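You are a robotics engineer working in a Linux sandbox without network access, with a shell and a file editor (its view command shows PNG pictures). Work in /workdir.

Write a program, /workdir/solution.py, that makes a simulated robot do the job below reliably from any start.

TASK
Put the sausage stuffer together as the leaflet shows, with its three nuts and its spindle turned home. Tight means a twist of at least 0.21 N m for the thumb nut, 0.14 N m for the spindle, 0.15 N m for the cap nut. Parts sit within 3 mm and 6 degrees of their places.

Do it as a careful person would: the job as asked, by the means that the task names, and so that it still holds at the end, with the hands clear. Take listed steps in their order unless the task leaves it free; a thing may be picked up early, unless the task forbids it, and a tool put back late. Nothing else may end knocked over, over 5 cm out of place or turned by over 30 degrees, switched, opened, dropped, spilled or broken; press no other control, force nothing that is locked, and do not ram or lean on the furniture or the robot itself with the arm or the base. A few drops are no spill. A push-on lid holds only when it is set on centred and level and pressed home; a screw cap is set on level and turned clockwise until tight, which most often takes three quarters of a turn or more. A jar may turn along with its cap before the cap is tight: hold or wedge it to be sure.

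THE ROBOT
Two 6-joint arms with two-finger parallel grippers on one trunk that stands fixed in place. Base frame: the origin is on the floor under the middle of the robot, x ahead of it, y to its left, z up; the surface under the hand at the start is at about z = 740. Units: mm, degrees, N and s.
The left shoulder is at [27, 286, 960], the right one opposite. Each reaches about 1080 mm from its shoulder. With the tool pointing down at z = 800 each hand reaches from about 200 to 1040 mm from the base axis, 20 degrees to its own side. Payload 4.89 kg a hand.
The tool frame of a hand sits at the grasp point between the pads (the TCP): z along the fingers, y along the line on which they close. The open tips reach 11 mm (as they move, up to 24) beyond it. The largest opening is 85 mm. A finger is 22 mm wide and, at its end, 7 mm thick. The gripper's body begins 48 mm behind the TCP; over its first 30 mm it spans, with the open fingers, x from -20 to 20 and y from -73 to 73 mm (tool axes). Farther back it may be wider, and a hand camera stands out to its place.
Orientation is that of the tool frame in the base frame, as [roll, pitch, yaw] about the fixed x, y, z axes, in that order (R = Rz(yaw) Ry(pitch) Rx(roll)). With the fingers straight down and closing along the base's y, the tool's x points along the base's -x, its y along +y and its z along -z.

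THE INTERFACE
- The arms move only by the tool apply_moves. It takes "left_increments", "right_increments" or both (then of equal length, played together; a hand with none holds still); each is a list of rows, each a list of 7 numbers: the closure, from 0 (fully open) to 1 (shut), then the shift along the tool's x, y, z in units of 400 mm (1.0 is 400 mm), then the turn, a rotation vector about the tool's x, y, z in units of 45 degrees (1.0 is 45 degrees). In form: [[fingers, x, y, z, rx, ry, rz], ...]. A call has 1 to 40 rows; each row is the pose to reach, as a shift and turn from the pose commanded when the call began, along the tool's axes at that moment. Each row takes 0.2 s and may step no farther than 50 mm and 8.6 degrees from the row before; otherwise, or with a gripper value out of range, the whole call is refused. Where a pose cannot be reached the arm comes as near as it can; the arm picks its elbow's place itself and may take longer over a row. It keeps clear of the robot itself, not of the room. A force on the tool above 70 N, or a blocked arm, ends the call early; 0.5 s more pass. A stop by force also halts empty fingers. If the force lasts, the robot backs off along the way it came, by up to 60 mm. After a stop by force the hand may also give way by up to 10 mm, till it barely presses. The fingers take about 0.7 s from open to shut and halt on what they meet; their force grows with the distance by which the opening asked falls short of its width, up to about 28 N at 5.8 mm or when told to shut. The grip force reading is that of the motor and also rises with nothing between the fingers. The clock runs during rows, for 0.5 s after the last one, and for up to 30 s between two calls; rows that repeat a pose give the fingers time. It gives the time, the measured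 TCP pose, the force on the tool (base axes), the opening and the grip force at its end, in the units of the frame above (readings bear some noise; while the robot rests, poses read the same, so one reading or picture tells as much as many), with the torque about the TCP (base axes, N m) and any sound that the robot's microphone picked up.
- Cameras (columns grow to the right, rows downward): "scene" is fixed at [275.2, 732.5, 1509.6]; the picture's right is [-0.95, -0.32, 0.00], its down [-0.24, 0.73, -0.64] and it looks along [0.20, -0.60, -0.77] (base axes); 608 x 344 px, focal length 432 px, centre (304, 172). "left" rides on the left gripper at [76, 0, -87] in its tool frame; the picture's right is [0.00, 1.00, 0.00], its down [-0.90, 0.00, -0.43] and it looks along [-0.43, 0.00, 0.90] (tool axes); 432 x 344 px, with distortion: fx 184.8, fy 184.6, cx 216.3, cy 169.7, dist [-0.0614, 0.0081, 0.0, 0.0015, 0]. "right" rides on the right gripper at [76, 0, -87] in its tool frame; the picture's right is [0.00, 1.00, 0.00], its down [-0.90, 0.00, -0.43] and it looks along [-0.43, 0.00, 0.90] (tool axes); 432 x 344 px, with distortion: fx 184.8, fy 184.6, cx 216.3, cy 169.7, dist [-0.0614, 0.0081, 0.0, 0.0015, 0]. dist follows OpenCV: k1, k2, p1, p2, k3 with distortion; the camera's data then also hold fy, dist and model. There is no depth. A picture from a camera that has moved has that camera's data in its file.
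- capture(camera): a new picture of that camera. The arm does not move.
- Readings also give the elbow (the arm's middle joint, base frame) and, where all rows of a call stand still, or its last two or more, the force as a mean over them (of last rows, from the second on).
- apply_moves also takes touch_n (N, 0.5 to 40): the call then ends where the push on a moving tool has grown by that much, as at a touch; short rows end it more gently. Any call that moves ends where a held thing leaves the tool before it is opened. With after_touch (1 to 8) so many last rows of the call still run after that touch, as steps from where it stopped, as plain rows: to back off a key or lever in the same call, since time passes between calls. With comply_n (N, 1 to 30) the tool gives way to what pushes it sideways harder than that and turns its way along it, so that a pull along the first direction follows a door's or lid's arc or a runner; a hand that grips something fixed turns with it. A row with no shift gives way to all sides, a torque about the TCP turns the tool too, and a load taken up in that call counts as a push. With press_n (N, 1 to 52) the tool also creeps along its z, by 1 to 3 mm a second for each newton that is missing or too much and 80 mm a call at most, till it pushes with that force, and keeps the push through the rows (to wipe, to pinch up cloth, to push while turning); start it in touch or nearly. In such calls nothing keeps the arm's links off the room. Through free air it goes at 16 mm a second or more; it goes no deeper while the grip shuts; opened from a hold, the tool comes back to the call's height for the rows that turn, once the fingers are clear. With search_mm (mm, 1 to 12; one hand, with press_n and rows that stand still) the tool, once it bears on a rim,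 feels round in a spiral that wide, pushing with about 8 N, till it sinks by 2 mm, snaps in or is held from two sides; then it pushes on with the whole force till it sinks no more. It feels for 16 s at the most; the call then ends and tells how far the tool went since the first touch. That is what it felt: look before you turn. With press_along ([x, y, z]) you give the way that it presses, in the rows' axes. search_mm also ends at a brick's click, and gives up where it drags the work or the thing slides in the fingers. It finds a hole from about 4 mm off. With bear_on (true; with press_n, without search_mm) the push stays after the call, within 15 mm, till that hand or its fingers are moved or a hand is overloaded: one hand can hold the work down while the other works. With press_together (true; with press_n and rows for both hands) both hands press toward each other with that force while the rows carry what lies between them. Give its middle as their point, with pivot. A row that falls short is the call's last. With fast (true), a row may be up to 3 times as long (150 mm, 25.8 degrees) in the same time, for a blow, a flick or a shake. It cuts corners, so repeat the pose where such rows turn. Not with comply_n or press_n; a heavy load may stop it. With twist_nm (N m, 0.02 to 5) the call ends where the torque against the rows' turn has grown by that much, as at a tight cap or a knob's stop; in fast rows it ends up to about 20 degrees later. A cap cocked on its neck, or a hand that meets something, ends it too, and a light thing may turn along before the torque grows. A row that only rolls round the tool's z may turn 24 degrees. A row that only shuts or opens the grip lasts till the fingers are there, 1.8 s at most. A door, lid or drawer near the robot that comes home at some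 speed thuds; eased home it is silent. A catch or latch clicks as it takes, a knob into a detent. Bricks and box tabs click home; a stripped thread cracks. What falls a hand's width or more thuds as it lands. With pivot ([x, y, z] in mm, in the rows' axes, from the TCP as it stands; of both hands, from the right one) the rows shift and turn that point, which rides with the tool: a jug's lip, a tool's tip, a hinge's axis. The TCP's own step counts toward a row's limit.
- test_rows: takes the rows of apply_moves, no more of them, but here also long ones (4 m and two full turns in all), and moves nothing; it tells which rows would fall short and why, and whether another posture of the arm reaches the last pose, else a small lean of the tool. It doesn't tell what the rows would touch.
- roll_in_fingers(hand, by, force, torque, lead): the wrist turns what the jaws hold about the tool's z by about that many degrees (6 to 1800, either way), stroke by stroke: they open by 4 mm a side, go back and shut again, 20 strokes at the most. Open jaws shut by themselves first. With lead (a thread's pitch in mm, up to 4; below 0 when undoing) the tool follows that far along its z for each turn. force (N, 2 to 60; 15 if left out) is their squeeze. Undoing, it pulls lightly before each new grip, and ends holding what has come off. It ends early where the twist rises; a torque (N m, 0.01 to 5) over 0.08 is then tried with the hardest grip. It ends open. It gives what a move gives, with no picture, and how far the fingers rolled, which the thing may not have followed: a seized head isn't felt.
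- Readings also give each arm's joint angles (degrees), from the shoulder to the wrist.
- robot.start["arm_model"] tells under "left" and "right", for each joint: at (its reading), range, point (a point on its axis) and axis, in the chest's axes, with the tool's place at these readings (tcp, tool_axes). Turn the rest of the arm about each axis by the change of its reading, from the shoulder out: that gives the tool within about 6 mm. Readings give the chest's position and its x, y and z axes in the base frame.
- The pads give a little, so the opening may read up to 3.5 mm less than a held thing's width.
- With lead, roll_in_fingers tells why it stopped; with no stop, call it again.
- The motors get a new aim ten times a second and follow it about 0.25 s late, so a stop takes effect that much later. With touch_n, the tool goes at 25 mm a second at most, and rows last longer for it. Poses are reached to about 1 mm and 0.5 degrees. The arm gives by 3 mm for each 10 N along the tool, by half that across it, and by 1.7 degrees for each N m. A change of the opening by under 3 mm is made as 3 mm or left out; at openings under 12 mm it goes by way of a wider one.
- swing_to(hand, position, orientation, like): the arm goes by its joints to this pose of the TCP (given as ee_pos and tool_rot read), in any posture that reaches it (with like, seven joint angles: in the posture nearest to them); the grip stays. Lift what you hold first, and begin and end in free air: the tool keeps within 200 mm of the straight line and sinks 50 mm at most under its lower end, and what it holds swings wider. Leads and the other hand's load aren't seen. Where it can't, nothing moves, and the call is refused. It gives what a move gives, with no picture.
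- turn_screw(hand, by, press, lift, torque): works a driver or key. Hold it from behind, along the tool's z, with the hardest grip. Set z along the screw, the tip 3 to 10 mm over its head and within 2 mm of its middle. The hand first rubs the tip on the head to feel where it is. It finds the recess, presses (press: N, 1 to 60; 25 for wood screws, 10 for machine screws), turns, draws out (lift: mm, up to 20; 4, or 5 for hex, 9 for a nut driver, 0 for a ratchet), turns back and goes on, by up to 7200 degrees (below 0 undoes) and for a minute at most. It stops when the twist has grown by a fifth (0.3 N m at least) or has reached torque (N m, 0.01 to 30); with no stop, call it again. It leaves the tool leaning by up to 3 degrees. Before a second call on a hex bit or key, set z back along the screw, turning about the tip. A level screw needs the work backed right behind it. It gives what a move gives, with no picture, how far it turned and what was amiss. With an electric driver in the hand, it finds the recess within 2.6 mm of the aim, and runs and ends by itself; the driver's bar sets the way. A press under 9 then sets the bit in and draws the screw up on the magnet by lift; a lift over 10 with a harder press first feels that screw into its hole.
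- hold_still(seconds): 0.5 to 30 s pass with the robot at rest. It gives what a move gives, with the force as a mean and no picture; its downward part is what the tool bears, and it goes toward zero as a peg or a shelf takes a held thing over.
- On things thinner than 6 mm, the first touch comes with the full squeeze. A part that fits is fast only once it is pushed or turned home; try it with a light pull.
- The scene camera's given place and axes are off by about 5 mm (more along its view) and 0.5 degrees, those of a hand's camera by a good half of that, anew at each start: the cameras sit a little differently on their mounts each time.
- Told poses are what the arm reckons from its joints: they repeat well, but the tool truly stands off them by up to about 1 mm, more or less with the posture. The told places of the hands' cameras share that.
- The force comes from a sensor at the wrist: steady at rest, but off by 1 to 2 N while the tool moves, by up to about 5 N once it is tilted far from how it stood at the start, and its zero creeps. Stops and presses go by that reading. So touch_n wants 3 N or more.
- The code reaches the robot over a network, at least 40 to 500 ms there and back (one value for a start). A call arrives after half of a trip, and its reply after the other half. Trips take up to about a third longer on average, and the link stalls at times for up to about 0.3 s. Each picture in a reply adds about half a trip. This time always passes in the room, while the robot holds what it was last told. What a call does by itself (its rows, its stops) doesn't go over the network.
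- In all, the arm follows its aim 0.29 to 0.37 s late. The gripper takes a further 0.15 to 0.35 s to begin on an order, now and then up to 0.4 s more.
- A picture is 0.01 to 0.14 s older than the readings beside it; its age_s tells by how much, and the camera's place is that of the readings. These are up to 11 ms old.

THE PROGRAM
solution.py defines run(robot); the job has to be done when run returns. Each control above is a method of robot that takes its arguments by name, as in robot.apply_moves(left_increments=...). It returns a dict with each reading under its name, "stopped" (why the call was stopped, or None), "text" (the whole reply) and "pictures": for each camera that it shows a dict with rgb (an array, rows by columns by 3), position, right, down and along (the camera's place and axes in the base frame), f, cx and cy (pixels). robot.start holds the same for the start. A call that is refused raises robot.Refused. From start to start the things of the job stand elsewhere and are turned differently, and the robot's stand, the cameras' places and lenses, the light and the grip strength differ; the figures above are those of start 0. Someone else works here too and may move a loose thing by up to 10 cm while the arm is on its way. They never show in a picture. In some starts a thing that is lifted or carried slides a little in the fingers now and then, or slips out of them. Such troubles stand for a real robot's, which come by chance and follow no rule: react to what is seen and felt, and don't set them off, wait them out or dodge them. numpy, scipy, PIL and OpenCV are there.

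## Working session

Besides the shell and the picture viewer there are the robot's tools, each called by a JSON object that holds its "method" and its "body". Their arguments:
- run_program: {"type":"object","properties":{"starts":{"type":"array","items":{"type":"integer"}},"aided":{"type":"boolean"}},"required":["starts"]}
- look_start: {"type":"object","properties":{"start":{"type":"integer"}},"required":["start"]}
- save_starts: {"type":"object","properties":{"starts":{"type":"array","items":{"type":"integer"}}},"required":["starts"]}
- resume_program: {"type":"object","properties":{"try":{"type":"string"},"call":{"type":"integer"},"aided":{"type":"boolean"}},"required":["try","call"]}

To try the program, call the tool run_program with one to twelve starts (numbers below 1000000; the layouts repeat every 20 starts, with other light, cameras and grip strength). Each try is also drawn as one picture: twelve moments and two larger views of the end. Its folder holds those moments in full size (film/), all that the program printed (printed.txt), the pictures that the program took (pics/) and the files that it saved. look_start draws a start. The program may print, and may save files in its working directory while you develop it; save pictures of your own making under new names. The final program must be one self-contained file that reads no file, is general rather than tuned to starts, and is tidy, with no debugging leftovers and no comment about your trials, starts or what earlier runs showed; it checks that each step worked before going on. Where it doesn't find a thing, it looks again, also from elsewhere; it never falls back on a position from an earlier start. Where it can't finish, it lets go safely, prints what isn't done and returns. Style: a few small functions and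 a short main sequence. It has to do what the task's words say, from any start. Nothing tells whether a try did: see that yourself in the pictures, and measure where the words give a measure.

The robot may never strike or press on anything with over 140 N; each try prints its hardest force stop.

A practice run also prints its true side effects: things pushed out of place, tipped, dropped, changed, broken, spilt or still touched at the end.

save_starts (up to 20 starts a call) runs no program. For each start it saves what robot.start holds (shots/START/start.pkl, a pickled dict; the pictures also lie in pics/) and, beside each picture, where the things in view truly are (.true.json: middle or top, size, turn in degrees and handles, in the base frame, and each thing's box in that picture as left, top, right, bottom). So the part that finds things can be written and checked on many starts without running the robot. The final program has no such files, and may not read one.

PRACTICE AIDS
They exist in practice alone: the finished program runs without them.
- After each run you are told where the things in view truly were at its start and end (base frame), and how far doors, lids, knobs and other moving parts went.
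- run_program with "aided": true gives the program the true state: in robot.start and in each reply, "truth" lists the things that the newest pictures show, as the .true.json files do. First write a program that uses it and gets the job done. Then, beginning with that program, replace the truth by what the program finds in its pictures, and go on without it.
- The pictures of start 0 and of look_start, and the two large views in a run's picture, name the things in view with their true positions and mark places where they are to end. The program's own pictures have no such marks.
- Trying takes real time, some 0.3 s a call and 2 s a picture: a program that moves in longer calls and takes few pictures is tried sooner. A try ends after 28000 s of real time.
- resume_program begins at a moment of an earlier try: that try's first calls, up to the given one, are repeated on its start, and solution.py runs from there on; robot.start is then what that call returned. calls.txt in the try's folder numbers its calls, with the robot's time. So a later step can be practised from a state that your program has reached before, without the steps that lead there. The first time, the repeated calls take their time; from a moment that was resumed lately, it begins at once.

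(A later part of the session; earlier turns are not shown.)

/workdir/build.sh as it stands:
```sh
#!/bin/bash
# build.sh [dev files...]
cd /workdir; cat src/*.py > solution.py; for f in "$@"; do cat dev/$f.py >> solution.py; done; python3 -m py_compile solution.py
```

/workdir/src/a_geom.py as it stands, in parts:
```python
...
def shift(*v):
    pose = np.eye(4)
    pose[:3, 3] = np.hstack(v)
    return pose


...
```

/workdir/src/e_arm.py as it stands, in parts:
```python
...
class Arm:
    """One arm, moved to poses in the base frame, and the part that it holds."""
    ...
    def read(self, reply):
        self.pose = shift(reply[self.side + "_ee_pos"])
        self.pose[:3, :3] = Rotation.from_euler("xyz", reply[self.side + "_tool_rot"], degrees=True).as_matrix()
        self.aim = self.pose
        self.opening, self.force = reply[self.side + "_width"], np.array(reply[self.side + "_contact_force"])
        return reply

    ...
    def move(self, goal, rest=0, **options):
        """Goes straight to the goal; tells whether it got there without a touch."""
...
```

{"method": "run_program", "body": {"starts": [100,101,102,103,104,105,106,107,108,109,110,111]}}

```text
start 100: the program ran to its end; ended at 1721 s after 520 calls; force stops 0; side effects: none; picture: runs/034_start100/film.png
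truly, at the start (base frame, mm): stuffer stand middle [567.0, 107.0, 833.0], turned -19.0 degrees; sealing ring middle [495.0, 435.0, 754.0], turned -90.0 degrees; filled barrel middle [627.0, 414.0, 786.0], turned -166.0 degrees; piston middle [477.0, -126.0, 763.0], turned -89.0 degrees; barrel cover middle [667.0, -125.0, 755.0], turned -89.0 degrees; yoke middle [619.0, -286.0, 752.0], turned 1.0 degrees; hand grip middle [570.0, -121.0, 752.0], turned -89.0 degrees; stuffing tube middle [633.0, 311.0, 764.0], turned -90.0 degrees; locking clip middle [495.0, 310.0, 773.0], turned -90.0 degrees; thumb nut middle [623.0, -214.0, 750.0], turned 16.0 degrees; thumb nut middle [444.0, -251.0, 750.0], turned 88.0 degrees; spindle middle [573.0, -200.0, 793.0], turned -89.0 degrees; cap nut middle [678.0, -215.0, 752.0], turned -89.0 degrees; spindle tray middle [573.0, -195.0, 753.0], turned -89.0 degrees; salt shaker middle [850.0, -670.0, 898.0], turned -90.0 degrees; barrel tray middle [580.0, 375.0, 752.0], turned -90.0 degrees
truly, at the end (base frame, mm): stuffer stand middle [568.0, 107.0, 833.0], turned -19.0 degrees; filled barrel middle [574.0, 124.0, 839.0], turned 162.0 degrees; piston middle [574.0, 124.0, 871.0], turned -67.0 degrees; barrel cover middle [574.0, 124.0, 887.0], turned -67.0 degrees; yoke middle [574.0, 124.0, 906.0], turned -19.0 degrees; hand grip middle [574.0, 124.0, 971.0], turned -86.0 degrees; stuffing tube middle [542.0, 33.0, 771.0], turned -19.0 degrees; locking clip middle [549.0, 51.0, 783.0], turned 161.0 degrees; thumb nut middle [511.0, 146.0, 921.0], turned 42.0 degrees; thumb nut middle [636.0, 102.0, 921.0], turned 107.0 degrees; spindle middle [574.0, 124.0, 940.0], turned -61.0 degrees; cap nut middle [574.0, 124.0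, 988.0], turned -62.0 degrees; spindle tray middle [573.0, -195.0, 753.0], turned -89.0 degrees; barrel tray middle [580.0, 375.0, 752.0], turned -90.0 degrees
the piston has been moved
the yoke isn't in its seat
The sausage stuffer is put together.

start 101: the program ran to its end; ended at 1666 s after 463 calls; force stops 0; side effects: none; picture: runs/034_start101/film.png
truly, at the start (base frame, mm): stuffer stand middle [502.0, 184.0, 833.0], turned -73.0 degrees; sealing ring middle [435.0, 537.0, 754.0], turned -87.0 degrees; filled barrel middle [561.0, 515.0, 786.0], turned -106.0 degrees; piston middle [435.0, -15.0, 763.0], turned -90.0 degrees; barrel cover middle [625.0, -17.0, 755.0], turned -90.0 degrees; yoke middle [600.0, -252.0, 748.0], turned 174.0 degrees; hand grip middle [528.0, -11.0, 752.0], turned -90.0 degrees; stuffing tube middle [580.0, 421.0, 764.0], turned -87.0 degrees; locking clip middle [442.0, 413.0, 773.0], turned -87.0 degrees; thumb nut middle [447.0, -96.0, 750.0], turned -17.0 degrees; thumb nut middle [459.0, -184.0, 750.0], turned 24.0 degrees; spindle middle [662.0, -95.0, 759.0], turned -177.0 degrees; cap nut middle [605.0, -116.0, 752.0], turned 162.0 degrees; sausage stuffer leaflet middle [814.0, 174.0, 873.0], turned -93.0 degrees; spindle tray middle [530.0, -85.0, 753.0], turned -90.0 degrees; barrel tray middle [523.0, 482.0, 752.0], turned -87.0 degrees
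truly, at the end (base frame, mm): stuffer stand middle [502.0, 184.0, 833.0], turned -73.0 degrees; filled barrel middle [519.0, 189.0, 839.0], turned -142.0 degrees; barrel cover middle [519.0, 189.0, 887.0], turned -67.0 degrees; yoke middle [519.0, 189.0, 906.0], turned -74.0 degrees; hand grip middle [520.0, 189.0, 971.0], turned -77.0 degrees; stuffing tube middle [428.0, 160.0, 771.0], turned -72.0 degrees; locking clip middle [446.0, 166.0, 783.0], turned 107.0 degrees; thumb nut middle [539.0, 126.0, 921.0], turned -18.0 degrees; thumb nut middle [500.0, 252.0, 921.0], turned 21.0 degrees; spindle middle [519.0, 189.0, 940.0], turned -49.0 degrees; cap nut middle [519.0, 189.0, 988.0], turned -170.0 degrees; barrel tray middle [523.0, 482.0, 752.0], turned -87.0 degrees
The sausage stuffer is put together.

start 102: the program ran to its end; ended at 1618 s after 489 calls; force stops 0; side effects: none; picture: runs/034_start102/film.png
truly, at the start (base frame, mm): stuffer stand middle [436.0, 59.0, 833.0], turned 24.0 degrees; sealing ring middle [345.0, 385.0, 754.0], turned -90.0 degrees; filled barrel middle [500.0, 385.0, 786.0], turned -90.0 degrees; piston middle [323.0, -153.0, 763.0], turned -87.0 degrees; barrel cover middle [513.0, -144.0, 755.0], turned -87.0 degrees; yoke middle [472.0, -307.0, 752.0], turned 4.0 degrees; hand grip middle [416.0, -144.0, 752.0], turned -87.0 degrees; stuffing tube middle [495.0, 239.0, 757.0], turned -148.0 degrees; locking clip middle [345.0, 260.0, 773.0], turned -90.0 degrees; thumb nut middle [319.0, -249.0, 750.0], turned -87.0 degrees; thumb nut middle [344.0, -345.0, 750.0], turned 168.0 degrees; spindle middle [412.0, -255.0, 756.0], turned -100.0 degrees; cap nut middle [567.0, -226.0,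 752.0], turned 138.0 degrees; sausage stuffer leaflet middle [723.0, 6.0, 873.0], turned -86.0 degrees; salt shaker middle [700.0, -720.0, 898.0], turned -90.0 degrees; barrel tray middle [430.0, 325.0, 752.0], turned -90.0 degrees
truly, at the end (base frame, mm): stuffer stand middle [435.0, 60.0, 833.0], turned 24.0 degrees; filled barrel middle [429.0, 75.0, 839.0], turned -132.0 degrees; barrel cover middle [429.0, 75.0, 887.0], turned -62.0 degrees; yoke middle [428.0, 75.0, 906.0], turned 24.0 degrees; hand grip middle [429.0, 75.0, 971.0], turned -73.0 degrees; stuffing tube middle [466.0, -12.0, 771.0], turned 23.0 degrees; locking clip middle [459.0, 5.0, 783.0], turned 24.0 degrees; thumb nut middle [489.0, 102.0, 921.0], turned -79.0 degrees; thumb nut middle [368.0, 49.0, 921.0], turned -72.0 degrees; spindle middle [428.0, 75.0, 940.0], turned -94.0 degrees; cap nut middle [428.0, 75.0, 988.0], turned -169.0 degrees; spindle tray middle [421.0, -221.0, 753.0], turned -87.0 degrees; barrel tray middle [430.0, 325.0, 752.0], turned -90.0 degrees
The sausage stuffer is put together.

start 103: the program ran to its end; ended at 1696 s after 494 calls; force stops 0; side effects: none; picture: runs/034_start103/film.png
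truly, at the start (base frame, mm): stuffer stand middle [604.0, 190.0, 833.0], turned -82.0 degrees; sealing ring middle [473.0, 546.0, 754.0], turned -83.0 degrees; filled barrel middle [583.0, 522.0, 786.0], turned 22.0 degrees; piston middle [476.0, -12.0, 763.0], turned -91.0 degrees; barrel cover middle [666.0, -16.0, 755.0], turned -91.0 degrees; yoke middle [614.0, -176.0, 752.0], turned -1.0 degrees; hand grip middle [569.0, -9.0, 752.0], turned -91.0 degrees; stuffing tube middle [642.0, 397.0, 761.0], turned 3.0 degrees; locking clip middle [489.0, 422.0, 773.0], turned -83.0 degrees; thumb nut middle [499.0, -113.0, 750.0], turned -64.0 degrees; thumb nut middle [497.0, -204.0, 750.0], turned 135.0 degrees; spindle middle [425.0, -80.0, 759.0], turned 12.0 degrees; cap nut middle [633.0, -118.0, 752.0], turned 128.0 degrees; salt shaker middle [850.0, -570.0, 898.0], turned -90.0 degrees; spindle tray middle [571.0, -83.0, 753.0], turned -91.0 degrees; sausage stuffer leaflet middle [866.0, 216.0, 873.0], turned -92.0 degrees
truly, at the end (base frame, mm): stuffer stand middle [604.0, 190.0, 833.0], turned -82.0 degrees; filled barrel middle [622.0, 193.0, 839.0], turned -23.0 degrees; barrel cover middle [622.0, 193.0, 887.0], turned -77.0 degrees; yoke middle [621.0, 193.0, 906.0], turned 98.0 degrees; hand grip middle [621.0, 193.0, 971.0], turned -82.0 degrees; stuffing tube middle [527.0, 179.0, 771.0], turned -82.0 degrees; locking clip middle [545.0, 181.0, 783.0], turned 98.0 degrees; thumb nut middle [612.0, 258.0, 921.0], turned -64.0 degrees; thumb nut middle [630.0, 127.0, 921.0], turned 65.0 degrees; spindle middle [621.0, 193.0, 940.0], turned -55.0 degrees; cap nut middle [621.0, 193.0, 988.0], turned 144.0 degrees; barrel tray middle [565.0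, 497.0, 752.0], turned -83.0 degrees
the thumb nut has been moved
The sausage stuffer is put together.

start 104: the program ran to its end; ended at 1529 s after 434 calls; force stops 0; side effects: none; picture: runs/034_start104/film.png
truly, at the start (base frame, mm): stuffer stand middle [463.0, 136.0, 833.0], turned 21.0 degrees; sealing ring middle [345.0, 485.0, 754.0], turned -90.0 degrees; filled barrel middle [502.0, 446.0, 786.0], turned 63.0 degrees; piston middle [335.0, -66.0, 763.0], turned -92.0 degrees; barrel cover middle [524.0, -76.0, 755.0], turned -92.0 degrees; yoke middle [468.0, -234.0, 752.0], turned -2.0 degrees; hand grip middle [428.0, -66.0, 752.0], turned -92.0 degrees; stuffing tube middle [476.0, 302.0, 761.0], turned 53.0 degrees; locking clip middle [345.0, 360.0, 773.0], turned -90.0 degrees; thumb nut middle [292.0, -154.0, 750.0], turned -179.0 degrees; thumb nut middle [346.0, -250.0, 750.0], turned 14.0 degrees; spindle middle [359.0, -142.0, 756.0], turned 143.0 degrees; cap nut middle [558.0, -158.0, 752.0], turned 6.0 degrees; sausage stuffer leaflet middle [722.0, 180.0, 873.0], turned -93.0 degrees; salt shaker middle [700.0, -620.0, 898.0], turned -90.0 degrees; spindle tray middle [427.0, -140.0, 753.0], turned -92.0 degrees
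truly, at the end (base frame, mm): stuffer stand middle [463.0, 137.0, 833.0], turned 21.0 degrees; filled barrel middle [457.0, 154.0, 839.0], turned 29.0 degrees; barrel cover middle [457.0, 153.0, 887.0], turned -71.0 degrees; yoke middle [456.0, 152.0, 906.0], turned 21.0 degrees; hand grip middle [457.0, 153.0, 971.0], turned -79.0 degrees; stuffing tube middle [491.0, 64.0, 771.0], turned 22.0 degrees; locking clip middle [484.0, 81.0, 783.0], turned -159.0 degrees; thumb nut middle [395.0, 130.0, 921.0], turned -152.0 degrees; thumb nut middle [518.0, 177.0, 921.0], turned -32.0 degrees; spindle middle [456.0, 152.0, 940.0], turned -54.0 degrees; barrel tray middle [430.0, 425.0, 752.0], turned -90.0 degrees; spindle tray middle [427.0, -140.0, 753.0], turned -92.0 degrees
The sausage stuffer is put together.

start 105: the program ran to its end; ended at 1559 s after 445 calls; force stops 0; side effects: none; picture: runs/034_start105/film.png
truly, at the start (base frame, mm): stuffer stand middle [581.0, 97.0, 833.0], turned 26.0 degrees; sealing ring middle [495.0, 435.0, 754.0], turned -90.0 degrees; filled barrel middle [636.0, 446.0, 786.0], turned -72.0 degrees; piston middle [485.0, -115.0, 763.0], turned -90.0 degrees; barrel cover middle [688.0, -91.0, 755.0], turned 9.0 degrees; yoke middle [579.0, -372.0, 748.0], turned -172.0 degrees; hand grip middle [578.0, -111.0, 752.0], turned -90.0 degrees; stuffing tube middle [576.0, 318.0, 757.0], turned -42.0 degrees; locking clip middle [495.0, 310.0, 773.0], turned -90.0 degrees; thumb nut middle [509.0, -222.0, 750.0], turned -45.0 degrees; thumb nut middle [452.0, -273.0, 750.0], turned -171.0 degrees; spindle middle [585.0, -218.0, 756.0], turned 0.0 degrees; cap nut middle [682.0, -170.0, 752.0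], turned -13.0 degrees; sausage stuffer leaflet middle [856.0, 117.0, 873.0], turned -89.0 degrees; spindle tray middle [580.0, -185.0, 753.0], turned -90.0 degrees; salt shaker middle [850.0, -670.0, 898.0], turned -90.0 degrees
truly, at the end (base frame, mm): stuffer stand middle [580.0, 97.0, 833.0], turned 26.0 degrees; filled barrel middle [573.0, 114.0, 839.0], turned -106.0 degrees; barrel cover middle [573.0, 113.0, 887.0], turned 48.0 degrees; yoke middle [573.0, 113.0, 906.0], turned -154.0 degrees; hand grip middle [573.0, 113.0, 971.0], turned -66.0 degrees; stuffing tube middle [614.0, 27.0, 771.0], turned 25.0 degrees; locking clip middle [607.0, 44.0, 783.0], turned -154.0 degrees; thumb nut middle [632.0, 142.0, 921.0], turned -30.0 degrees; thumb nut middle [514.0, 84.0, 921.0], turned -141.0 degrees; spindle middle [573.0, 113.0, 940.0], turned -54.0 degrees; cap nut middle [573.0, 113.0, 988.0], turned 10.0 degrees; spindle tray middle [580.0, -185.0, 753.0], turned -90.0 degrees; barrel tray middle [580.0, 375.0, 752.0], turned -90.0 degrees
The sausage stuffer is put together.

start 106: the program ran to its end; ended at 1722 s after 440 calls; force stops 0; side effects: none; picture: runs/034_start106/film.png
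truly, at the start (base frame, mm): stuffer stand middle [471.0, 237.0, 833.0], turned -105.0 degrees; sealing ring middle [395.0, 585.0, 754.0], turned -90.0 degrees; filled barrel middle [508.0, 572.0, 786.0], turned -66.0 degrees; piston middle [368.0, 30.0, 763.0], turned -91.0 degrees; barrel cover middle [558.0, 25.0, 755.0], turned -91.0 degrees; yoke middle [506.0, -134.0, 752.0], turned -1.0 degrees; hand grip middle [461.0, 32.0, 752.0], turned -91.0 degrees; stuffing tube middle [533.0, 461.0, 764.0], turned -90.0 degrees; locking clip middle [395.0, 460.0, 773.0], turned -90.0 degrees; thumb nut middle [357.0, -65.0, 750.0], turned -91.0 degrees; thumb nut middle [328.0, -161.0, 750.0], turned 54.0 degrees; spindle middle [409.0, -79.0, 756.0], turned 16.0 degrees; cap nut middle [533.0, -69.0, 752.0], turned 49.0 degrees; sausage stuffer leaflet middle [765.0, 279.0, 873.0], turned -92.0 degrees; spindle tray middle [462.0, -42.0, 753.0], turned -91.0 degrees; barrel tray middle [480.0, 525.0, 752.0], turned -90.0 degrees
truly, at the end (base frame, mm): stuffer stand middle [471.0, 237.0, 833.0], turned -105.0 degrees; filled barrel middle [488.0, 233.0, 839.0], turned -86.0 degrees; barrel cover middle [488.0, 233.0, 887.0], turned -75.0 degrees; yoke middle [488.0, 232.0, 906.0], turned 76.0 degrees; hand grip middle [488.0, 232.0, 971.0], turned -79.0 degrees; stuffing tube middle [395.0, 256.0, 771.0], turned -104.0 degrees; locking clip middle [414.0, 252.0, 783.0], turned -105.0 degrees; thumb nut middle [471.0, 168.0, 921.0], turned -10.0 degrees; thumb nut middle [504.0, 296.0, 921.0], turned 4.0 degrees; spindle middle [488.0, 232.0, 940.0], turned -45.0 degrees; cap nut middle [488.0, 232.0, 988.0], turned 67.0 degrees; barrel tray middle [480.0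, 525.0, 752.0], turned -90.0 degrees; salt shaker middle [750.0, -520.0, 898.0], turned -90.0 degrees
The sausage stuffer is put together.

start 107: the program ran to its end; ended at 1637 s after 464 calls; force stops 0; side effects: none; picture: runs/034_start107/film.png
truly, at the start (base frame, mm): stuffer stand middle [523.0, 38.0, 833.0], turned 37.0 degrees; sealing ring middle [436.0, 398.0, 754.0], turned -88.0 degrees; filled barrel middle [562.0, 370.0, 786.0], turned 21.0 degrees; piston middle [425.0, -171.0, 763.0], turned -91.0 degrees; barrel cover middle [615.0, -178.0, 755.0], turned -91.0 degrees; yoke middle [587.0, -346.0, 752.0], turned -171.0 degrees; hand grip middle [518.0, -170.0, 752.0], turned -91.0 degrees; stuffing tube middle [579.0, 280.0, 764.0], turned -87.0 degrees; locking clip middle [441.0, 273.0, 773.0], turned -88.0 degrees; thumb nut middle [413.0, -266.0, 750.0], turned -91.0 degrees; thumb nut middle [388.0, -360.0, 750.0], turned -139.0 degrees; spindle middle [506.0, -277.0, 756.0], turned -105.0 degrees; cap nut middle [563.0, -259.0, 752.0], turned -11.0 degrees; spindle tray middle [518.0, -244.0, 753.0], turned -91.0 degrees; sausage stuffer leaflet middle [821.0, 81.0, 873.0], turned -93.0 degrees; barrel tray middle [523.0, 341.0, 752.0], turned -88.0 degrees
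truly, at the end (base frame, mm): stuffer stand middle [523.0, 38.0, 833.0], turned 37.0 degrees; filled barrel middle [513.0, 52.0, 839.0], turned -14.0 degrees; barrel cover middle [513.0, 52.0, 887.0], turned -68.0 degrees; yoke middle [513.0, 52.0, 906.0], turned -144.0 degrees; hand grip middle [512.0, 52.0, 971.0], turned -82.0 degrees; stuffing tube middle [569.0, -25.0, 771.0], turned 35.0 degrees; locking clip middle [559.0, -9.0, 783.0], turned 37.0 degrees; thumb nut middle [565.0, 91.0, 921.0], turned -74.0 degrees; thumb nut middle [459.0, 13.0, 921.0], turned -18.0 degrees; spindle middle [513.0, 52.0, 940.0], turned -103.0 degrees; spindle tray middle [518.0, -244.0, 753.0], turned -91.0 degrees; barrel tray middle [523.0, 341.0, 752.0], turned -88.0 degrees
The sausage stuffer is put together.

start 108: the program ran to its end; ended at 1652 s after 449 calls; force stops 0; side effects: none; picture: runs/034_start108/film.png
truly, at the start (base frame, mm): stuffer stand middle [428.0, 214.0, 833.0], turned -176.0 degrees; sealing ring middle [343.0, 549.0, 754.0], turned -91.0 degrees; filled barrel middle [498.0, 545.0, 786.0], turned -91.0 degrees; piston middle [317.0, -24.0, 763.0], turned -87.0 degrees; barrel cover middle [507.0, -16.0, 755.0], turned -87.0 degrees; yoke middle [466.0, -178.0, 752.0], turned 3.0 degrees; hand grip middle [410.0, -15.0, 752.0], turned -87.0 degrees; stuffing tube middle [418.0, 426.0, 757.0], turned 0.0 degrees; locking clip middle [339.0, 424.0, 773.0], turned -91.0 degrees; thumb nut middle [341.0, -113.0, 750.0], turned -93.0 degrees; thumb nut middle [285.0, -147.0, 750.0], turned -55.0 degrees; spindle middle [464.0, -97.0, 756.0], turned 37.0 degrees; cap nut middle [522.0, -105.0, 752.0], turned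 -87.0 degrees; sausage stuffer leaflet middle [723.0, 144.0, 873.0], turned -89.0 degrees; barrel tray middle [426.0, 487.0, 752.0], turned -91.0 degrees; spindle tray middle [416.0, -89.0, 753.0], turned -87.0 degrees
truly, at the end (base frame, mm): stuffer stand middle [428.0, 214.0, 833.0], turned -176.0 degrees; filled barrel middle [429.0, 197.0, 839.0], turned -136.0 degrees; barrel cover middle [430.0, 197.0, 887.0], turned -71.0 degrees; yoke middle [429.0, 196.0, 906.0], turned 4.0 degrees; hand grip middle [428.0, 197.0, 971.0], turned -76.0 degrees; stuffing tube middle [423.0, 292.0, 771.0], turned -175.0 degrees; locking clip middle [424.0, 273.0, 783.0], turned -177.0 degrees; thumb nut middle [495.0, 201.0, 921.0], turned -85.0 degrees; thumb nut middle [363.0, 192.0, 921.0], turned -33.0 degrees; spindle middle [429.0, 196.0, 940.0], turned -70.0 degrees; cap nut middle [429.0, 196.0, 988.0], turned -66.0 degrees; barrel tray middle [426.0, 487.0, 752.0], turned -91.0 degrees; salt shaker middle [700.0, -570.0, 898.0], turned -90.0 degrees; spindle tray middle [416.0, -89.0, 753.0], turned -87.0 degrees
The sausage stuffer is put together.

start 109: the program ran to its end; ended at 1599 s after 471 calls; force stops 0; side effects: none; picture: runs/034_start109/film.png
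truly, at the start (base frame, mm): stuffer stand middle [555.0, 135.0, 833.0], turned -77.0 degrees; sealing ring middle [445.0, 485.0, 754.0], turned -90.0 degrees; filled barrel middle [579.0, 489.0, 786.0], turned -29.0 degrees; piston middle [417.0, -71.0, 763.0], turned -88.0 degrees; barrel cover middle [607.0, -68.0, 755.0], turned -88.0 degrees; yoke middle [561.0, -229.0, 752.0], turned 2.0 degrees; hand grip middle [510.0, -65.0, 752.0], turned -88.0 degrees; stuffing tube middle [589.0, 316.0, 761.0], turned -12.0 degrees; locking clip middle [445.0, 360.0, 773.0], turned -90.0 degrees; thumb nut middle [419.0, -156.0, 750.0], turned -39.0 degrees; thumb nut middle [403.0, -248.0, 750.0], turned 165.0 degrees; spindle middle [526.0, -178.0, 756.0], turned -142.0 degrees; cap nut middle [658.0, -157.0, 752.0], turned 81.0 degrees; sausage stuffer leaflet middle [823.0, 191.0, 873.0], turned -92.0 degrees; spindle tray middle [514.0, -139.0, 753.0], turned -88.0 degrees; barrel tray middle [530.0, 425.0, 752.0], turned -90.0 degrees
truly, at the end (base frame, mm): stuffer stand middle [556.0, 135.0, 833.0], turned -77.0 degrees; filled barrel middle [573.0, 139.0, 839.0], turned -70.0 degrees; barrel cover middle [572.0, 139.0, 887.0], turned -63.0 degrees; yoke middle [573.0, 139.0, 906.0], turned 104.0 degrees; hand grip middle [573.0, 139.0, 971.0], turned -82.0 degrees; stuffing tube middle [479.0, 119.0, 771.0], turned -78.0 degrees; locking clip middle [498.0, 122.0, 783.0], turned 103.0 degrees; thumb nut middle [558.0, 204.0, 921.0], turned -27.0 degrees; thumb nut middle [588.0, 75.0, 921.0], turned 104.0 degrees; spindle middle [573.0, 139.0, 940.0], turned -55.0 degrees; cap nut middle [573.0, 139.0, 988.0], turned 19.0 degrees; barrel tray middle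 [530.0, 425.0, 752.0], turned -90.0 degrees; spindle tray middle [515.0, -139.0, 753.0], turned -88.0 degrees
The sausage stuffer is put together.

start 110: the program ran to its end; ended at 2362 s after 574 calls; force stops 0; side effects: none; picture: runs/034_start110/film.png
truly, at the start (base frame, mm): stuffer stand middle [508.0, 122.0, 833.0], turned -100.0 degrees; sealing ring middle [445.0, 485.0, 754.0], turned -90.0 degrees; filled barrel middle [575.0, 493.0, 786.0], turned -30.0 degrees; piston middle [422.0, -80.0, 763.0], turned -87.0 degrees; barrel cover middle [612.0, -71.0, 755.0], turned -87.0 degrees; yoke middle [571.0, -233.0, 752.0], turned 3.0 degrees; hand grip middle [515.0, -70.0, 752.0], turned -87.0 degrees; stuffing tube middle [591.0, 354.0, 757.0], turned 39.0 degrees; locking clip middle [445.0, 360.0, 773.0], turned -90.0 degrees; thumb nut middle [566.0, -164.0, 750.0], turned 24.0 degrees; thumb nut middle [425.0, -259.0, 750.0], turned 59.0 degrees; spindle middle [471.0, -164.0, 756.0], turned 162.0 degrees; cap nut middle [392.0, -178.0, 752.0], turned 90.0 degrees; sausage stuffer leaflet middle [815.0, 130.0, 873.0], turned -90.0 degrees; salt shaker middle [800.0, -620.0, 898.0], turned -90.0 degrees; spindle tray middle [521.0, -144.0, 753.0], turned -87.0 degrees
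truly, at the end (base frame, mm): stuffer stand middle [508.0, 122.0, 833.0], turned -100.0 degrees; filled barrel middle [525.0, 119.0, 839.0], turned -90.0 degrees; barrel cover middle [525.0, 119.0, 887.0], turned -67.0 degrees; yoke middle [526.0, 119.0, 906.0], turned 80.0 degrees; hand grip middle [525.0, 119.0, 971.0], turned -87.0 degrees; stuffing tube middle [430.0, 135.0, 771.0], turned -100.0 degrees; locking clip middle [449.0, 131.0, 783.0], turned 80.0 degrees; thumb nut middle [536.0, 184.0, 921.0], turned 51.0 degrees; thumb nut middle [514.0, 54.0, 921.0], turned 9.0 degrees; spindle middle [526.0, 119.0, 940.0], turned -67.0 degrees; barrel tray middle [530.0, 425.0, 752.0], turned -90.0 degrees; spindle tray middle [521.0, -144.0, 753.0], turned -87.0 degrees
the thumb nut doesn't get tight
the thumb nut slipped out of the fingers
the thumb nut doesn't get tight
The sausage stuffer is put together.

start 111: the program ran to its end; ended at 1738 s after 491 calls; force stops 0; side effects: none; picture: runs/034_start111/film.png
truly, at the start (base frame, mm): stuffer stand middle [516.0, 94.0, 833.0], turned -81.0 degrees; sealing ring middle [445.0, 435.0, 754.0], turned -90.0 degrees; filled barrel middle [600.0, 435.0, 786.0], turned -90.0 degrees; piston middle [435.0, -115.0, 763.0], turned -90.0 degrees; barrel cover middle [645.0, -115.0, 755.0], turned 79.0 degrees; yoke middle [575.0, -277.0, 752.0], turned 0.0 degrees; hand grip middle [528.0, -111.0, 752.0], turned -90.0 degrees; stuffing tube middle [585.0, 253.0, 760.0], turned -63.0 degrees; locking clip middle [445.0, 310.0, 773.0], turned -90.0 degrees; thumb nut middle [461.0, -232.0, 750.0], turned -177.0 degrees; thumb nut middle [451.0, -304.0, 750.0], turned -96.0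 degrees; spindle middle [384.0, -208.0, 758.0], turned 19.0 degrees; cap nut middle [634.0, -229.0, 752.0], turned -52.0 degrees; sausage stuffer leaflet middle [823.0, 202.0, 873.0], turned -91.0 degrees; spindle tray middle [530.0, -185.0, 753.0], turned -90.0 degrees; barrel tray middle [530.0, 375.0, 752.0], turned -90.0 degrees
truly, at the end (base frame, mm): stuffer stand middle [516.0, 94.0, 833.0], turned -81.0 degrees; filled barrel middle [533.0, 97.0, 839.0], turned -133.0 degrees; barrel cover middle [533.0, 97.0, 887.0], turned 100.0 degrees; yoke middle [533.0, 97.0, 906.0], turned 99.0 degrees; hand grip middle [532.0, 97.0, 971.0], turned -87.0 degrees; stuffing tube middle [439.0, 81.0, 771.0], turned -80.0 degrees; locking clip middle [457.0, 85.0, 783.0], turned 99.0 degrees; thumb nut middle [544.0, 32.0, 921.0], turned -162.0 degrees; thumb nut middle [522.0, 162.0, 921.0], turned 18.0 degrees; spindle middle [533.0, 97.0, 940.0], turned -89.0 degrees; cap nut middle [533.0, 97.0, 988.0], turned -27.0 degrees; spindle tray middle [530.0, -185.0, 753.0], turned -90.0 degrees; barrel tray middle [530.0, 375.0, 752.0], turned -90.0 degrees
the hand grip has been moved
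The sausage stuffer is put together.
```

```bash
cd /workdir; ls runs/034_start110/pics | wc -l; ls runs/034_start110/pics | head -5; ls runs/034_start110/pics | tail -4; awk '{print}' runs/034_start110/calls.txt | grep -n "roll" ; python3 - <<'EOF'
import glob,cv2,numpy as np
ims=[]
for s in range(100,112):
    f=sorted(glob.glob('/workdir/runs/034_start%d/pics/*.png'%s))[-1]
    im=cv2.imread(f); im=np.clip(255*(im/255.)**0.75,0,255).astype(np.uint8); cv2.putText(im,'%d %s'%(s,f.split('/')[-1]),(3,14),0,0.5,(0,255,255),1); ims.append(im[:,56:376])
cv2.imwrite('/workdir/tmp/a.png',np.vstack([np.hstack(ims[i:i+4]) for i in range(0,12,4)]))
EOF
```

```text
232
000_left.json
000_left.png
000_right.json
000_right.png
000_scene.json
622_right.json
622_right.png
634_right.json
634_right.png
291:291 796.2 s roll_in_fingers
294:294 868.0 s roll_in_fingers
297:297 933.8 s roll_in_fingers
299:299 1003.5 s roll_in_fingers
308:308 1094.7 s roll_in_fingers
310:310 1112.5 s roll_in_fingers
394:394 1400.7 s roll_in_fingers
397:397 1472.7 s roll_in_fingers
400:400 1559.5 s roll_in_fingers
402:402 1622.7 s roll_in_fingers
411:411 1696.1 s roll_in_fingers
499:499 1967.7 s roll_in_fingers
502:502 2047.2 s roll_in_fingers
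568:568 2275.7 s roll_in_fingers
571:571 2354.9 s roll_in_fingers
```

View /workdir/tmp/a.png

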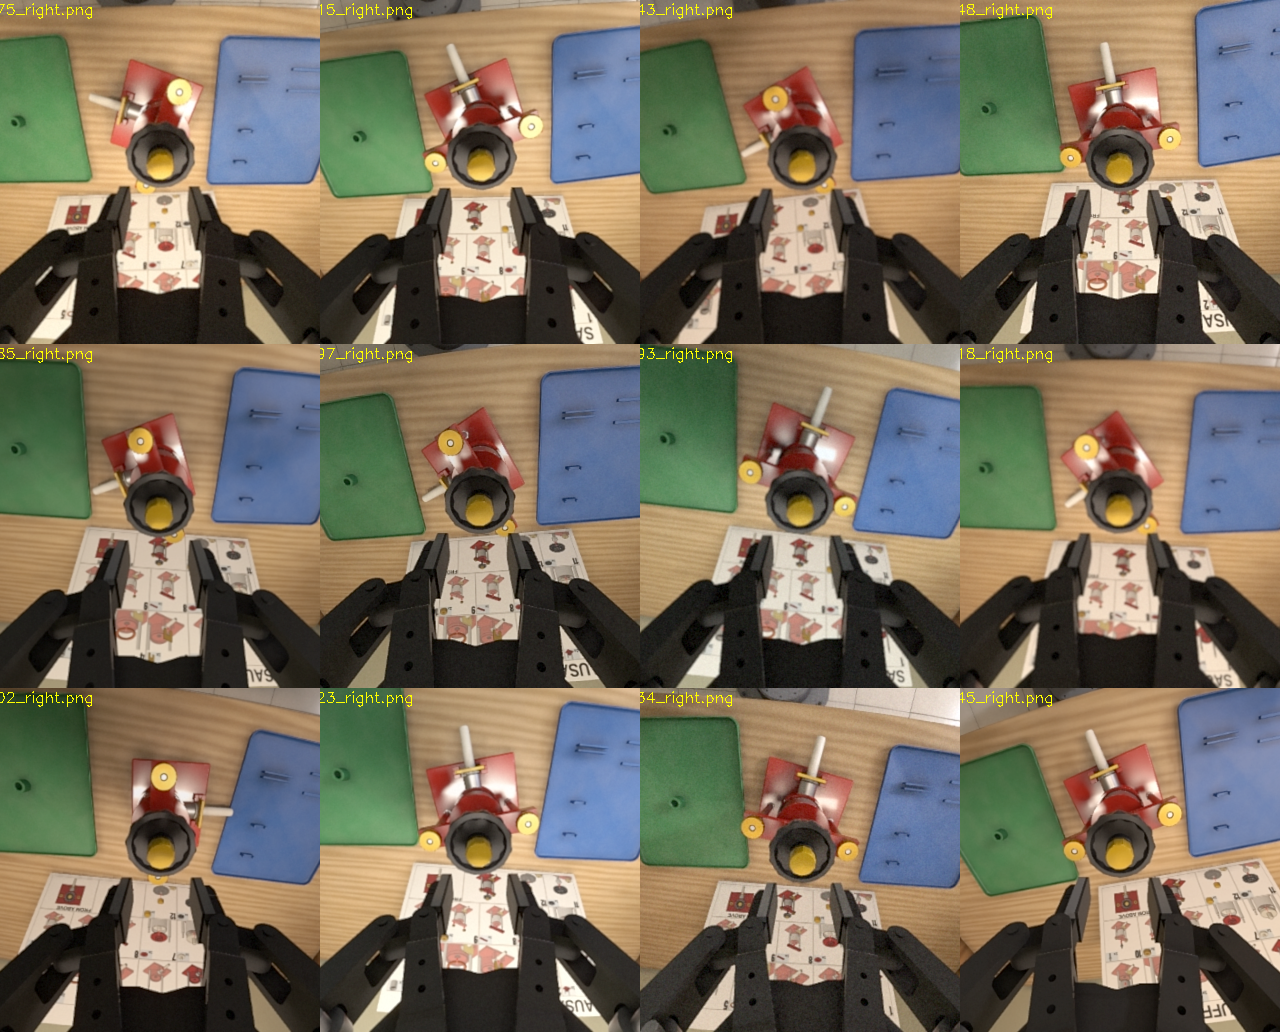

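```bash
cd /workdir; sed -n 283,314p runs/034_start110/calls.txt; sed -n 390,415p runs/034_start110/calls.txt; cat > dev/t1.py <<'EOF'
def run(robot):
    _SPY[0]=robot=Spy(robot); arm=Arm(robot,'right'); arm.closure=1-arm.opening/85
    print(robot.start['text'][:900])
    p0=arm.pose
    for torque in (0.3,0.3,0.27,0.24):
        r=robot.roll_in_fingers(hand='right',by=1800,lead=1.25,torque=torque); arm.read(r); arm.closure=1-arm.opening/85
        print([l for l in r['text'].split('\n') if not l.startswith(('left','chest'))])
        arm.move(shift(0,0,-4 if torque==9 else 0)@p0,rest=2)
    print('-'*300)
EOF
./build.sh harness log t1
```

```text
283 714.9 s apply_moves
284 716.5 s apply_moves
285 716.9 s capture
286 718.9 s apply_moves
287 722.9 s apply_moves
288 724.2 s apply_moves
289 725.9 s apply_moves
290 730.5 s apply_moves
291 796.2 s roll_in_fingers
292 800.7 s apply_moves
293 802.2 s apply_moves
294 868.0 s roll_in_fingers
295 872.5 s apply_moves
296 874.0 s apply_moves
297 933.8 s roll_in_fingers
298 935.7 s apply_moves
299 1003.5 s roll_in_fingers
300 1004.9 s apply_moves
301 1009.9 s apply_moves
302 1014.2 s apply_moves
303 1015.4 s apply_moves
304 1017.1 s apply_moves
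305 1017.4 s capture
306 1019.5 s apply_moves
307 1021.4 s apply_moves
308 1094.7 s roll_in_fingers
309 1096.7 s apply_moves
310 1112.5 s roll_in_fingers
311 1114.4 s apply_moves
312 1114.7 s capture
313 1119.5 s apply_moves
314 1121.4 s apply_moves
390 1327.4 s apply_moves
391 1328.8 s apply_moves
392 1330.6 s apply_moves
393 1335.0 s apply_moves
394 1400.7 s roll_in_fingers
395 1405.2 s apply_moves
396 1406.7 s apply_moves
397 1472.7 s roll_in_fingers
398 1477.3 s apply_moves
399 1478.8 s apply_moves
400 1559.5 s roll_in_fingers
401 1561.8 s apply_moves
402 1622.7 s roll_in_fingers
403 1624.0 s apply_moves
404 1629.2 s apply_moves
405 1633.0 s apply_moves
406 1634.1 s apply_moves
407 1635.8 s apply_moves
408 1636.2 s capture
409 1638.3 s apply_moves
410 1640.1 s apply_moves
411 1696.1 s roll_in_fingers
412 1698.2 s apply_moves
413 1698.5 s capture
414 1702.4 s apply_moves
415 1704.3 s apply_moves
```

{"method": "resume_program", "body": {"try": "034_start110", "call": 293}}

```text
start 110: the program ran to its end; ended at 986 s after 9 calls; force stops 0; side effects: none; picture: runs/035_start110/film.png
truly, at the start (base frame, mm): stuffer stand middle [508.0, 122.0, 833.0], turned -100.0 degrees; sealing ring middle [445.0, 485.0, 754.0], turned -90.0 degrees; filled barrel middle [575.0, 493.0, 786.0], turned -30.0 degrees; piston middle [422.0, -80.0, 763.0], turned -87.0 degrees; barrel cover middle [612.0, -71.0, 755.0], turned -87.0 degrees; yoke middle [571.0, -233.0, 752.0], turned 3.0 degrees; hand grip middle [515.0, -70.0, 752.0], turned -87.0 degrees; stuffing tube middle [591.0, 354.0, 757.0], turned 39.0 degrees; locking clip middle [445.0, 360.0, 773.0], turned -90.0 degrees; thumb nut middle [566.0, -164.0, 750.0], turned 24.0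 degrees; thumb nut middle [425.0, -259.0, 750.0], turned 59.0 degrees; spindle middle [471.0, -164.0, 756.0], turned 162.0 degrees; cap nut middle [392.0, -178.0, 752.0], turned 90.0 degrees; sausage stuffer leaflet middle [815.0, 130.0, 873.0], turned -90.0 degrees; salt shaker middle [800.0, -620.0, 898.0], turned -90.0 degrees; spindle tray middle [521.0, -144.0, 753.0], turned -87.0 degrees
truly, at the end (base frame, mm): stuffer stand middle [508.0, 122.0, 833.0], turned -100.0 degrees; sealing ring middle [525.0, 119.0, 794.0], turned -134.0 degrees; filled barrel middle [525.0, 119.0, 839.0], turned -90.0 degrees; piston middle [525.0, 120.0, 871.0], turned -79.0 degrees; barrel cover middle [525.0, 119.0, 887.0], turned -67.0 degrees; yoke middle [526.0, 119.0, 906.0], turned 80.0 degrees; hand grip middle [515.0, -70.0, 752.0], turned -87.0 degrees; stuffing tube middle [431.0, 135.0, 771.0], turned -100.0 degrees; locking clip middle [449.0, 131.0, 783.0], turned 80.0 degrees; thumb nut middle [566.0, -164.0, 750.0], turned 24.0 degrees; thumb nut middle [514.0, 54.0, 921.0], turned 8.0 degrees; spindle middle [470.0, -165.0, 757.0], turned -146.0 degrees; cap nut middle [392.0, -178.0, 752.0], turned 90.0 degrees; spindle tray middle [521.0, -144.0, 753.0], turned -87.0 degrees; sausage stuffer leaflet middle [815.0, 130.0, 873.0], turned -90.0 degrees; barrel tray middle [530.0, 425.0, 752.0], turned -90.0 degrees
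  #4 roll_ right {'hand': 'right', 'by': 1800, 'lead': 1.25, 'torque': 0.3} p=[514.6, 53.8, 944.7] f=[-0.3, -0.6, -0.5] t=[0.08, -0.04, 0.03] w=44.8 :: fingers rolled: 373.0 | strokes: 6 | stopped: the twist at the wrist rose to the torque asked for
['time_s: 924.2', 'right_ee_pos: [514.6, 53.8, 944.7]', 'right_tool_rot: [-179.9, 0.4, -160.9]', 'right_contact_force: [-0.3, -0.6, -0.5]', 'right_mean force: [-0.24, -0.83, -0.63]', 'right_wrist_torque: [0.08, -0.04, 0.03]', 'right_width: 44.8', 'right_finger_force: 0.0', 'right_joint angles: [34.5, 25.4, 0.0, 88.3, 114.1, 90.2, 15.4]', 'right_elbow: [205.9, -310.9, 1344.1]', 'fingers rolled: 373.0', 'strokes: 6', 'stopped: the twist at the wrist rose to the torque asked for']
    #6 roll_ right {'hand': 'right', 'by': 1800, 'lead': 1.25, 'torque': 0.27} p=[514.4, 53.8, 944.8] f=[-0.3, -0.7, -0.5] t=[0.1, -0.04, 0.02] w=44.8 :: fingers rolled: 9.0 | strokes: 2 | stopped: the twist at the wrist rose to the torque asked for
['time_s: 939.9', 'right_ee_pos: [514.4, 53.8, 944.8]', 'right_tool_rot: [-179.7, 0.4, -161.1]', 'right_contact_force: [-0.3, -0.7, -0.5]', 'right_mean force: [-0.34, -0.73, -0.75]', 'right_wrist_torque: [0.1, -0.04, 0.02]', 'right_width: 44.8', 'right_finger_force: 0.1', 'right_joint angles: [34.6, 25.5, 0.0, 88.2, 113.9, 90.4, 15.6]', 'right_elbow: [205.9, -310.9, 1344.1]', 'fingers rolled: 9.0', 'strokes: 2', 'stopped: the twist at the wrist rose to the torque asked for']
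    #8 roll_ right {'hand': 'right', 'by': 1800, 'lead': 1.25, 'torque': 0.24} p=[514.1, 53.8, 944.8] f=[-0.3, -0.9, -1.1] t=[0.12, -0.05, 0.02] w=44.8 :: fingers rolled: 149.0 | strokes: 6 | stopped: the twist at the wrist rose to the torque asked for
['time_s: 981.3', 'right_ee_pos: [514.1, 53.8, 944.8]', 'right_tool_rot: [-179.9, 0.2, 109.2]', 'right_contact_force: [-0.3, -0.9, -1.1]', 'right_mean force: [-0.19, -0.77, -0.86]', 'right_wrist_torque: [0.12, -0.05, 0.02]', 'right_width: 44.8', 'right_finger_force: 0.0', 'right_joint angles: [34.5, 25.6, 0.0, 87.9, 113.3, 90.1, 105.3]', 'right_elbow: [207.2, -310.0, 1343.1]', 'fingers rolled: 149.0', 'strokes: 6', 'stopped: the twist at the wrist rose to the torque asked for']
------------------------------------------------------------------------------------------------------------------------------------------------------------------------------------------------------------------------------------------------------------------------------------------------------------
```

```bash
cd /workdir; grep -v '^---' runs/035_start110/printed.txt | cut -c1-520 | head -40; cat runs/035_start110/calls.txt | tail -10; diff -r src tmp/src_034 && echo "src = 034 version"
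```

```text
time_s: 802.2
left_ee_pos: [399.8, 580.2, 1070.1]
left_tool_rot: [-179.8, -0.2, -134.2]
left_contact_force: [-0.1, 0.5, 0.0]
left_mean force: [-0.08, 0.35, 0.17]
left_wrist_torque: [-0.07, -0.03, 0.0]
left_width: 85.3
left_finger_force: 0.1
left_joint angles: [-46.3, -18.9, 0.0, 116.2, 97.1, 89.8, -0.5]
left_elbow: [-30.2, 316.0, 1362.0]
right_ee_pos: [514.1, 54.2, 944.7]
right_tool_rot: [-179.8, 0.1, -145.6]
right_contact_force: [-0.6, -0.4, -0.5]
right_mean force: [-0.49, -0.29, -0.54]
right_wrist_torque: [0.06, -0.08, 0.01]
right_width: 44.3
right_finger_force: 0.0
right_joint angles: [34.5, 25.5, 0.0, 88.1, 113.8, 90.2, 0.1]
right_elbow: [207.1, -310.0, 1343.1]
right joints allow a turn about the tool's z of: [170.0, -170.0]
chest position: [0.1, 0.1, 960.2]
chest axes: [[1.0, 0.0, 0.0], [0.0, 1.0, 0.0], [0.0, 0.0, 1.0]]
    #1 roll_ right {'hand': 'right', 'by': 1800, 'lead': 1.25, 'torque': 0.3} p=[514.1, 53.7, 941.7] f=[-0.6, -0.8, -0.7] t=[0.12, -0.08, 0.01] w=44.3 :: fingers rolled: 1050.0 | strokes: 7
['time_s: 868.3', 'right_ee_pos: [514.1, 53.7, 941.7]', 'right_tool_rot: [179.5, 0.6, 64.6]', 'right_contact_force: [-0.6, -0.8, -0.7]', 'right_mean force: [-0.64, -0.77, -0.67]', 'right_wrist_torque: [0.12, -0.08, 0.01]', 'right_width: 44.3', 'right_finger_force: 0.0', 'right_joint angles: [34.7, 25.9, 0.0, 87.9, 113.5, 90.8, 150.1]', 'right_elbow: [208.1, -309.0, 1341.9]', 'fingers rolled: 1050.0', 'strokes: 7']
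    #4 roll_ right {'hand': 'right', 'by': 1800, 'lead': 1.25, 'torque': 0.3} p=[514.6, 53.8, 944.7] f=[-0.3, -0.6, -0.5] t=[0.08, -0.04, 0.03] w=44.8 :: fingers rolled: 373.0 | strokes: 6 | stopped: the twist at the wrist rose to the torque asked for
['time_s: 924.2', 'right_ee_pos: [514.6, 53.8, 944.7]', 'right_tool_rot: [-179.9, 0.4, -160.9]', 'right_contact_force: [-0.3, -0.6, -0.5]', 'right_mean force: [-0.24, -0.83, -0.63]', 'right_wrist_torque: [0.08, -0.04, 0.03]', 'right_width: 44.8', 'right_finger_force: 0.0', 'right_joint angles: [34.5, 25.4, 0.0, 88.3, 114.1, 90.2, 15.4]', 'right_elbow: [205.9, -310.9, 1344.1]', 'fingers rolled: 373.0', 'strokes: 6', 'stopped: the twist at the wrist rose to the torque asked for']
    #6 roll_ right {'hand': 'right', 'by': 1800, 'lead': 1.25, 'torque': 0.27} p=[514.4, 53.8, 944.8] f=[-0.3, -0.7, -0.5] t=[0.1, -0.04, 0.02] w=44.8 :: fingers rolled: 9.0 | strokes: 2 | stopped: the twist at the wrist rose to the torque asked for
['time_s: 939.9', 'right_ee_pos: [514.4, 53.8, 944.8]', 'right_tool_rot: [-179.7, 0.4, -161.1]', 'right_contact_force: [-0.3, -0.7, -0.5]', 'right_mean force: [-0.34, -0.73, -0.75]', 'right_wrist_torque: [0.1, -0.04, 0.02]', 'right_width: 44.8', 'right_finger_force: 0.1', 'right_joint angles: [34.6, 25.5, 0.0, 88.2, 113.9, 90.4, 15.6]', 'right_elbow: [205.9, -310.9, 1344.1]', 'fingers rolled: 9.0', 'strokes: 2', 'stopped: the twist at the wrist rose to the torque asked for']
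    #8 roll_ right {'hand': 'right', 'by': 1800, 'lead': 1.25, 'torque': 0.24} p=[514.1, 53.8, 944.8] f=[-0.3, -0.9, -1.1] t=[0.12, -0.05, 0.02] w=44.8 :: fingers rolled: 149.0 | strokes: 6 | stopped: the twist at the wrist rose to the torque asked for
['time_s: 981.3', 'right_ee_pos: [514.1, 53.8, 944.8]', 'right_tool_rot: [-179.9, 0.2, 109.2]', 'right_contact_force: [-0.3, -0.9, -1.1]', 'right_mean force: [-0.19, -0.77, -0.86]', 'right_wrist_torque: [0.12, -0.05, 0.02]', 'right_width: 44.8', 'right_finger_force: 0.0', 'right_joint angles: [34.5, 25.6, 0.0, 87.9, 113.3, 90.1, 105.3]', 'right_elbow: [207.2, -310.0, 1343.1]', 'fingers rolled: 149.0', 'strokes: 6', 'stopped: the twist at the wrist rose to the torque asked for']
293 802.2 s apply_moves
294 868.3 s roll_in_fingers
295 872.8 s apply_moves
296 874.4 s apply_moves
297 924.2 s roll_in_fingers
298 925.9 s apply_moves
299 939.9 s roll_in_fingers
300 941.7 s apply_moves
301 981.3 s roll_in_fingers
302 985.4 s apply_moves
src = 034 version
```

```bash
cd /workdir; cat > dev/t1.py <<'EOF'
def run(robot):
    print([l for l in robot.start['text'].split('\n') if not l.startswith(('chest','left_','right_j','right_elbow','truth'))])
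    for cam in ('right','left'):
        r=robot.capture(camera=cam)
        print([(t['centre'],t['yaw'],t['tilt']) for t in r['truth'] if t['name']=='thumb nut'])
        cv2.imwrite('v_%s.png'%cam,r['pictures'][cam]['rgb'][:,:,::-1])
EOF
./build.sh harness log t1
```

```text
(no output)
```

{"method": "resume_program", "body": {"try": "034_start110", "call": 294, "aided": true}}

```text
start 110: the program ran to its end; ended at 869 s after 2 calls; force stops 0; side effects: none; picture: runs/036_start110/film.png
truly, at the start (base frame, mm): stuffer stand middle [508.0, 122.0, 833.0], turned -100.0 degrees; sealing ring middle [445.0, 485.0, 754.0], turned -90.0 degrees; filled barrel middle [575.0, 493.0, 786.0], turned -30.0 degrees; piston middle [422.0, -80.0, 763.0], turned -87.0 degrees; barrel cover middle [612.0, -71.0, 755.0], turned -87.0 degrees; yoke middle [571.0, -233.0, 752.0], turned 3.0 degrees; hand grip middle [515.0, -70.0, 752.0], turned -87.0 degrees; stuffing tube middle [591.0, 354.0, 757.0], turned 39.0 degrees; locking clip middle [445.0, 360.0, 773.0], turned -90.0 degrees; thumb nut middle [566.0, -164.0, 750.0], turned 24.0 degrees; thumb nut middle [425.0, -259.0, 750.0], turned 59.0 degrees; spindle middle [471.0, -164.0, 756.0], turned 162.0 degrees; cap nut middle [392.0, -178.0, 752.0], turned 90.0 degrees; sausage stuffer leaflet middle [815.0, 130.0, 873.0], turned -90.0 degrees; salt shaker middle [800.0, -620.0, 898.0], turned -90.0 degrees; spindle tray middle [521.0, -144.0, 753.0], turned -87.0 degrees
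truly, at the end (base frame, mm): stuffer stand middle [508.0, 122.0, 833.0], turned -100.0 degrees; filled barrel middle [525.0, 119.0, 839.0], turned -90.0 degrees; piston middle [525.0, 120.0, 871.0], turned -79.0 degrees; barrel cover middle [525.0, 119.0, 887.0], turned -67.0 degrees; yoke middle [526.0, 119.0, 906.0], turned 80.0 degrees; hand grip middle [515.0, -70.0, 752.0], turned -87.0 degrees; stuffing tube middle [431.0, 135.0, 771.0], turned -100.0 degrees; locking clip middle [449.0, 131.0, 783.0], turned 80.0 degrees; thumb nut middle [566.0, -164.0, 750.0], turned 24.0 degrees; thumb nut middle [514.0, 54.0, 921.0], turned 9.0 degrees; spindle middle [470.0, -165.0, 757.0], turned -146.0 degrees; cap nut middle [392.0, -178.0, 752.0], turned 90.0 degrees; spindle tray middle [521.0, -144.0, 753.0], turned -87.0 degrees; sausage stuffer leaflet middle [815.0, 130.0, 873.0], turned -90.0 degrees; barrel tray middle [530.0, 425.0, 752.0], turned -90.0 degrees
['time_s: 868.0', 'right_ee_pos: [513.9, 53.8, 941.7]', 'right_tool_rot: [179.9, 0.6, 64.5]', 'right_contact_force: [-0.1, -0.2, -1.0]', 'right_mean force: [-0.21, -0.56, -0.72]', 'right_wrist_torque: [0.03, -0.03, 0.01]', 'right_width: 44.3', 'right_finger_force: 0.0', 'fingers rolled: 1050.0', 'strokes: 7']
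[([566.0, -164.0, 750.0], 24.0, 0), ([514.0, 54.0, 921.0], 9.0, 0)]
[([566.0, -164.0, 750.0], 24.0, 0), ([514.0, 54.0, 921.0], 9.0, 0)]
```

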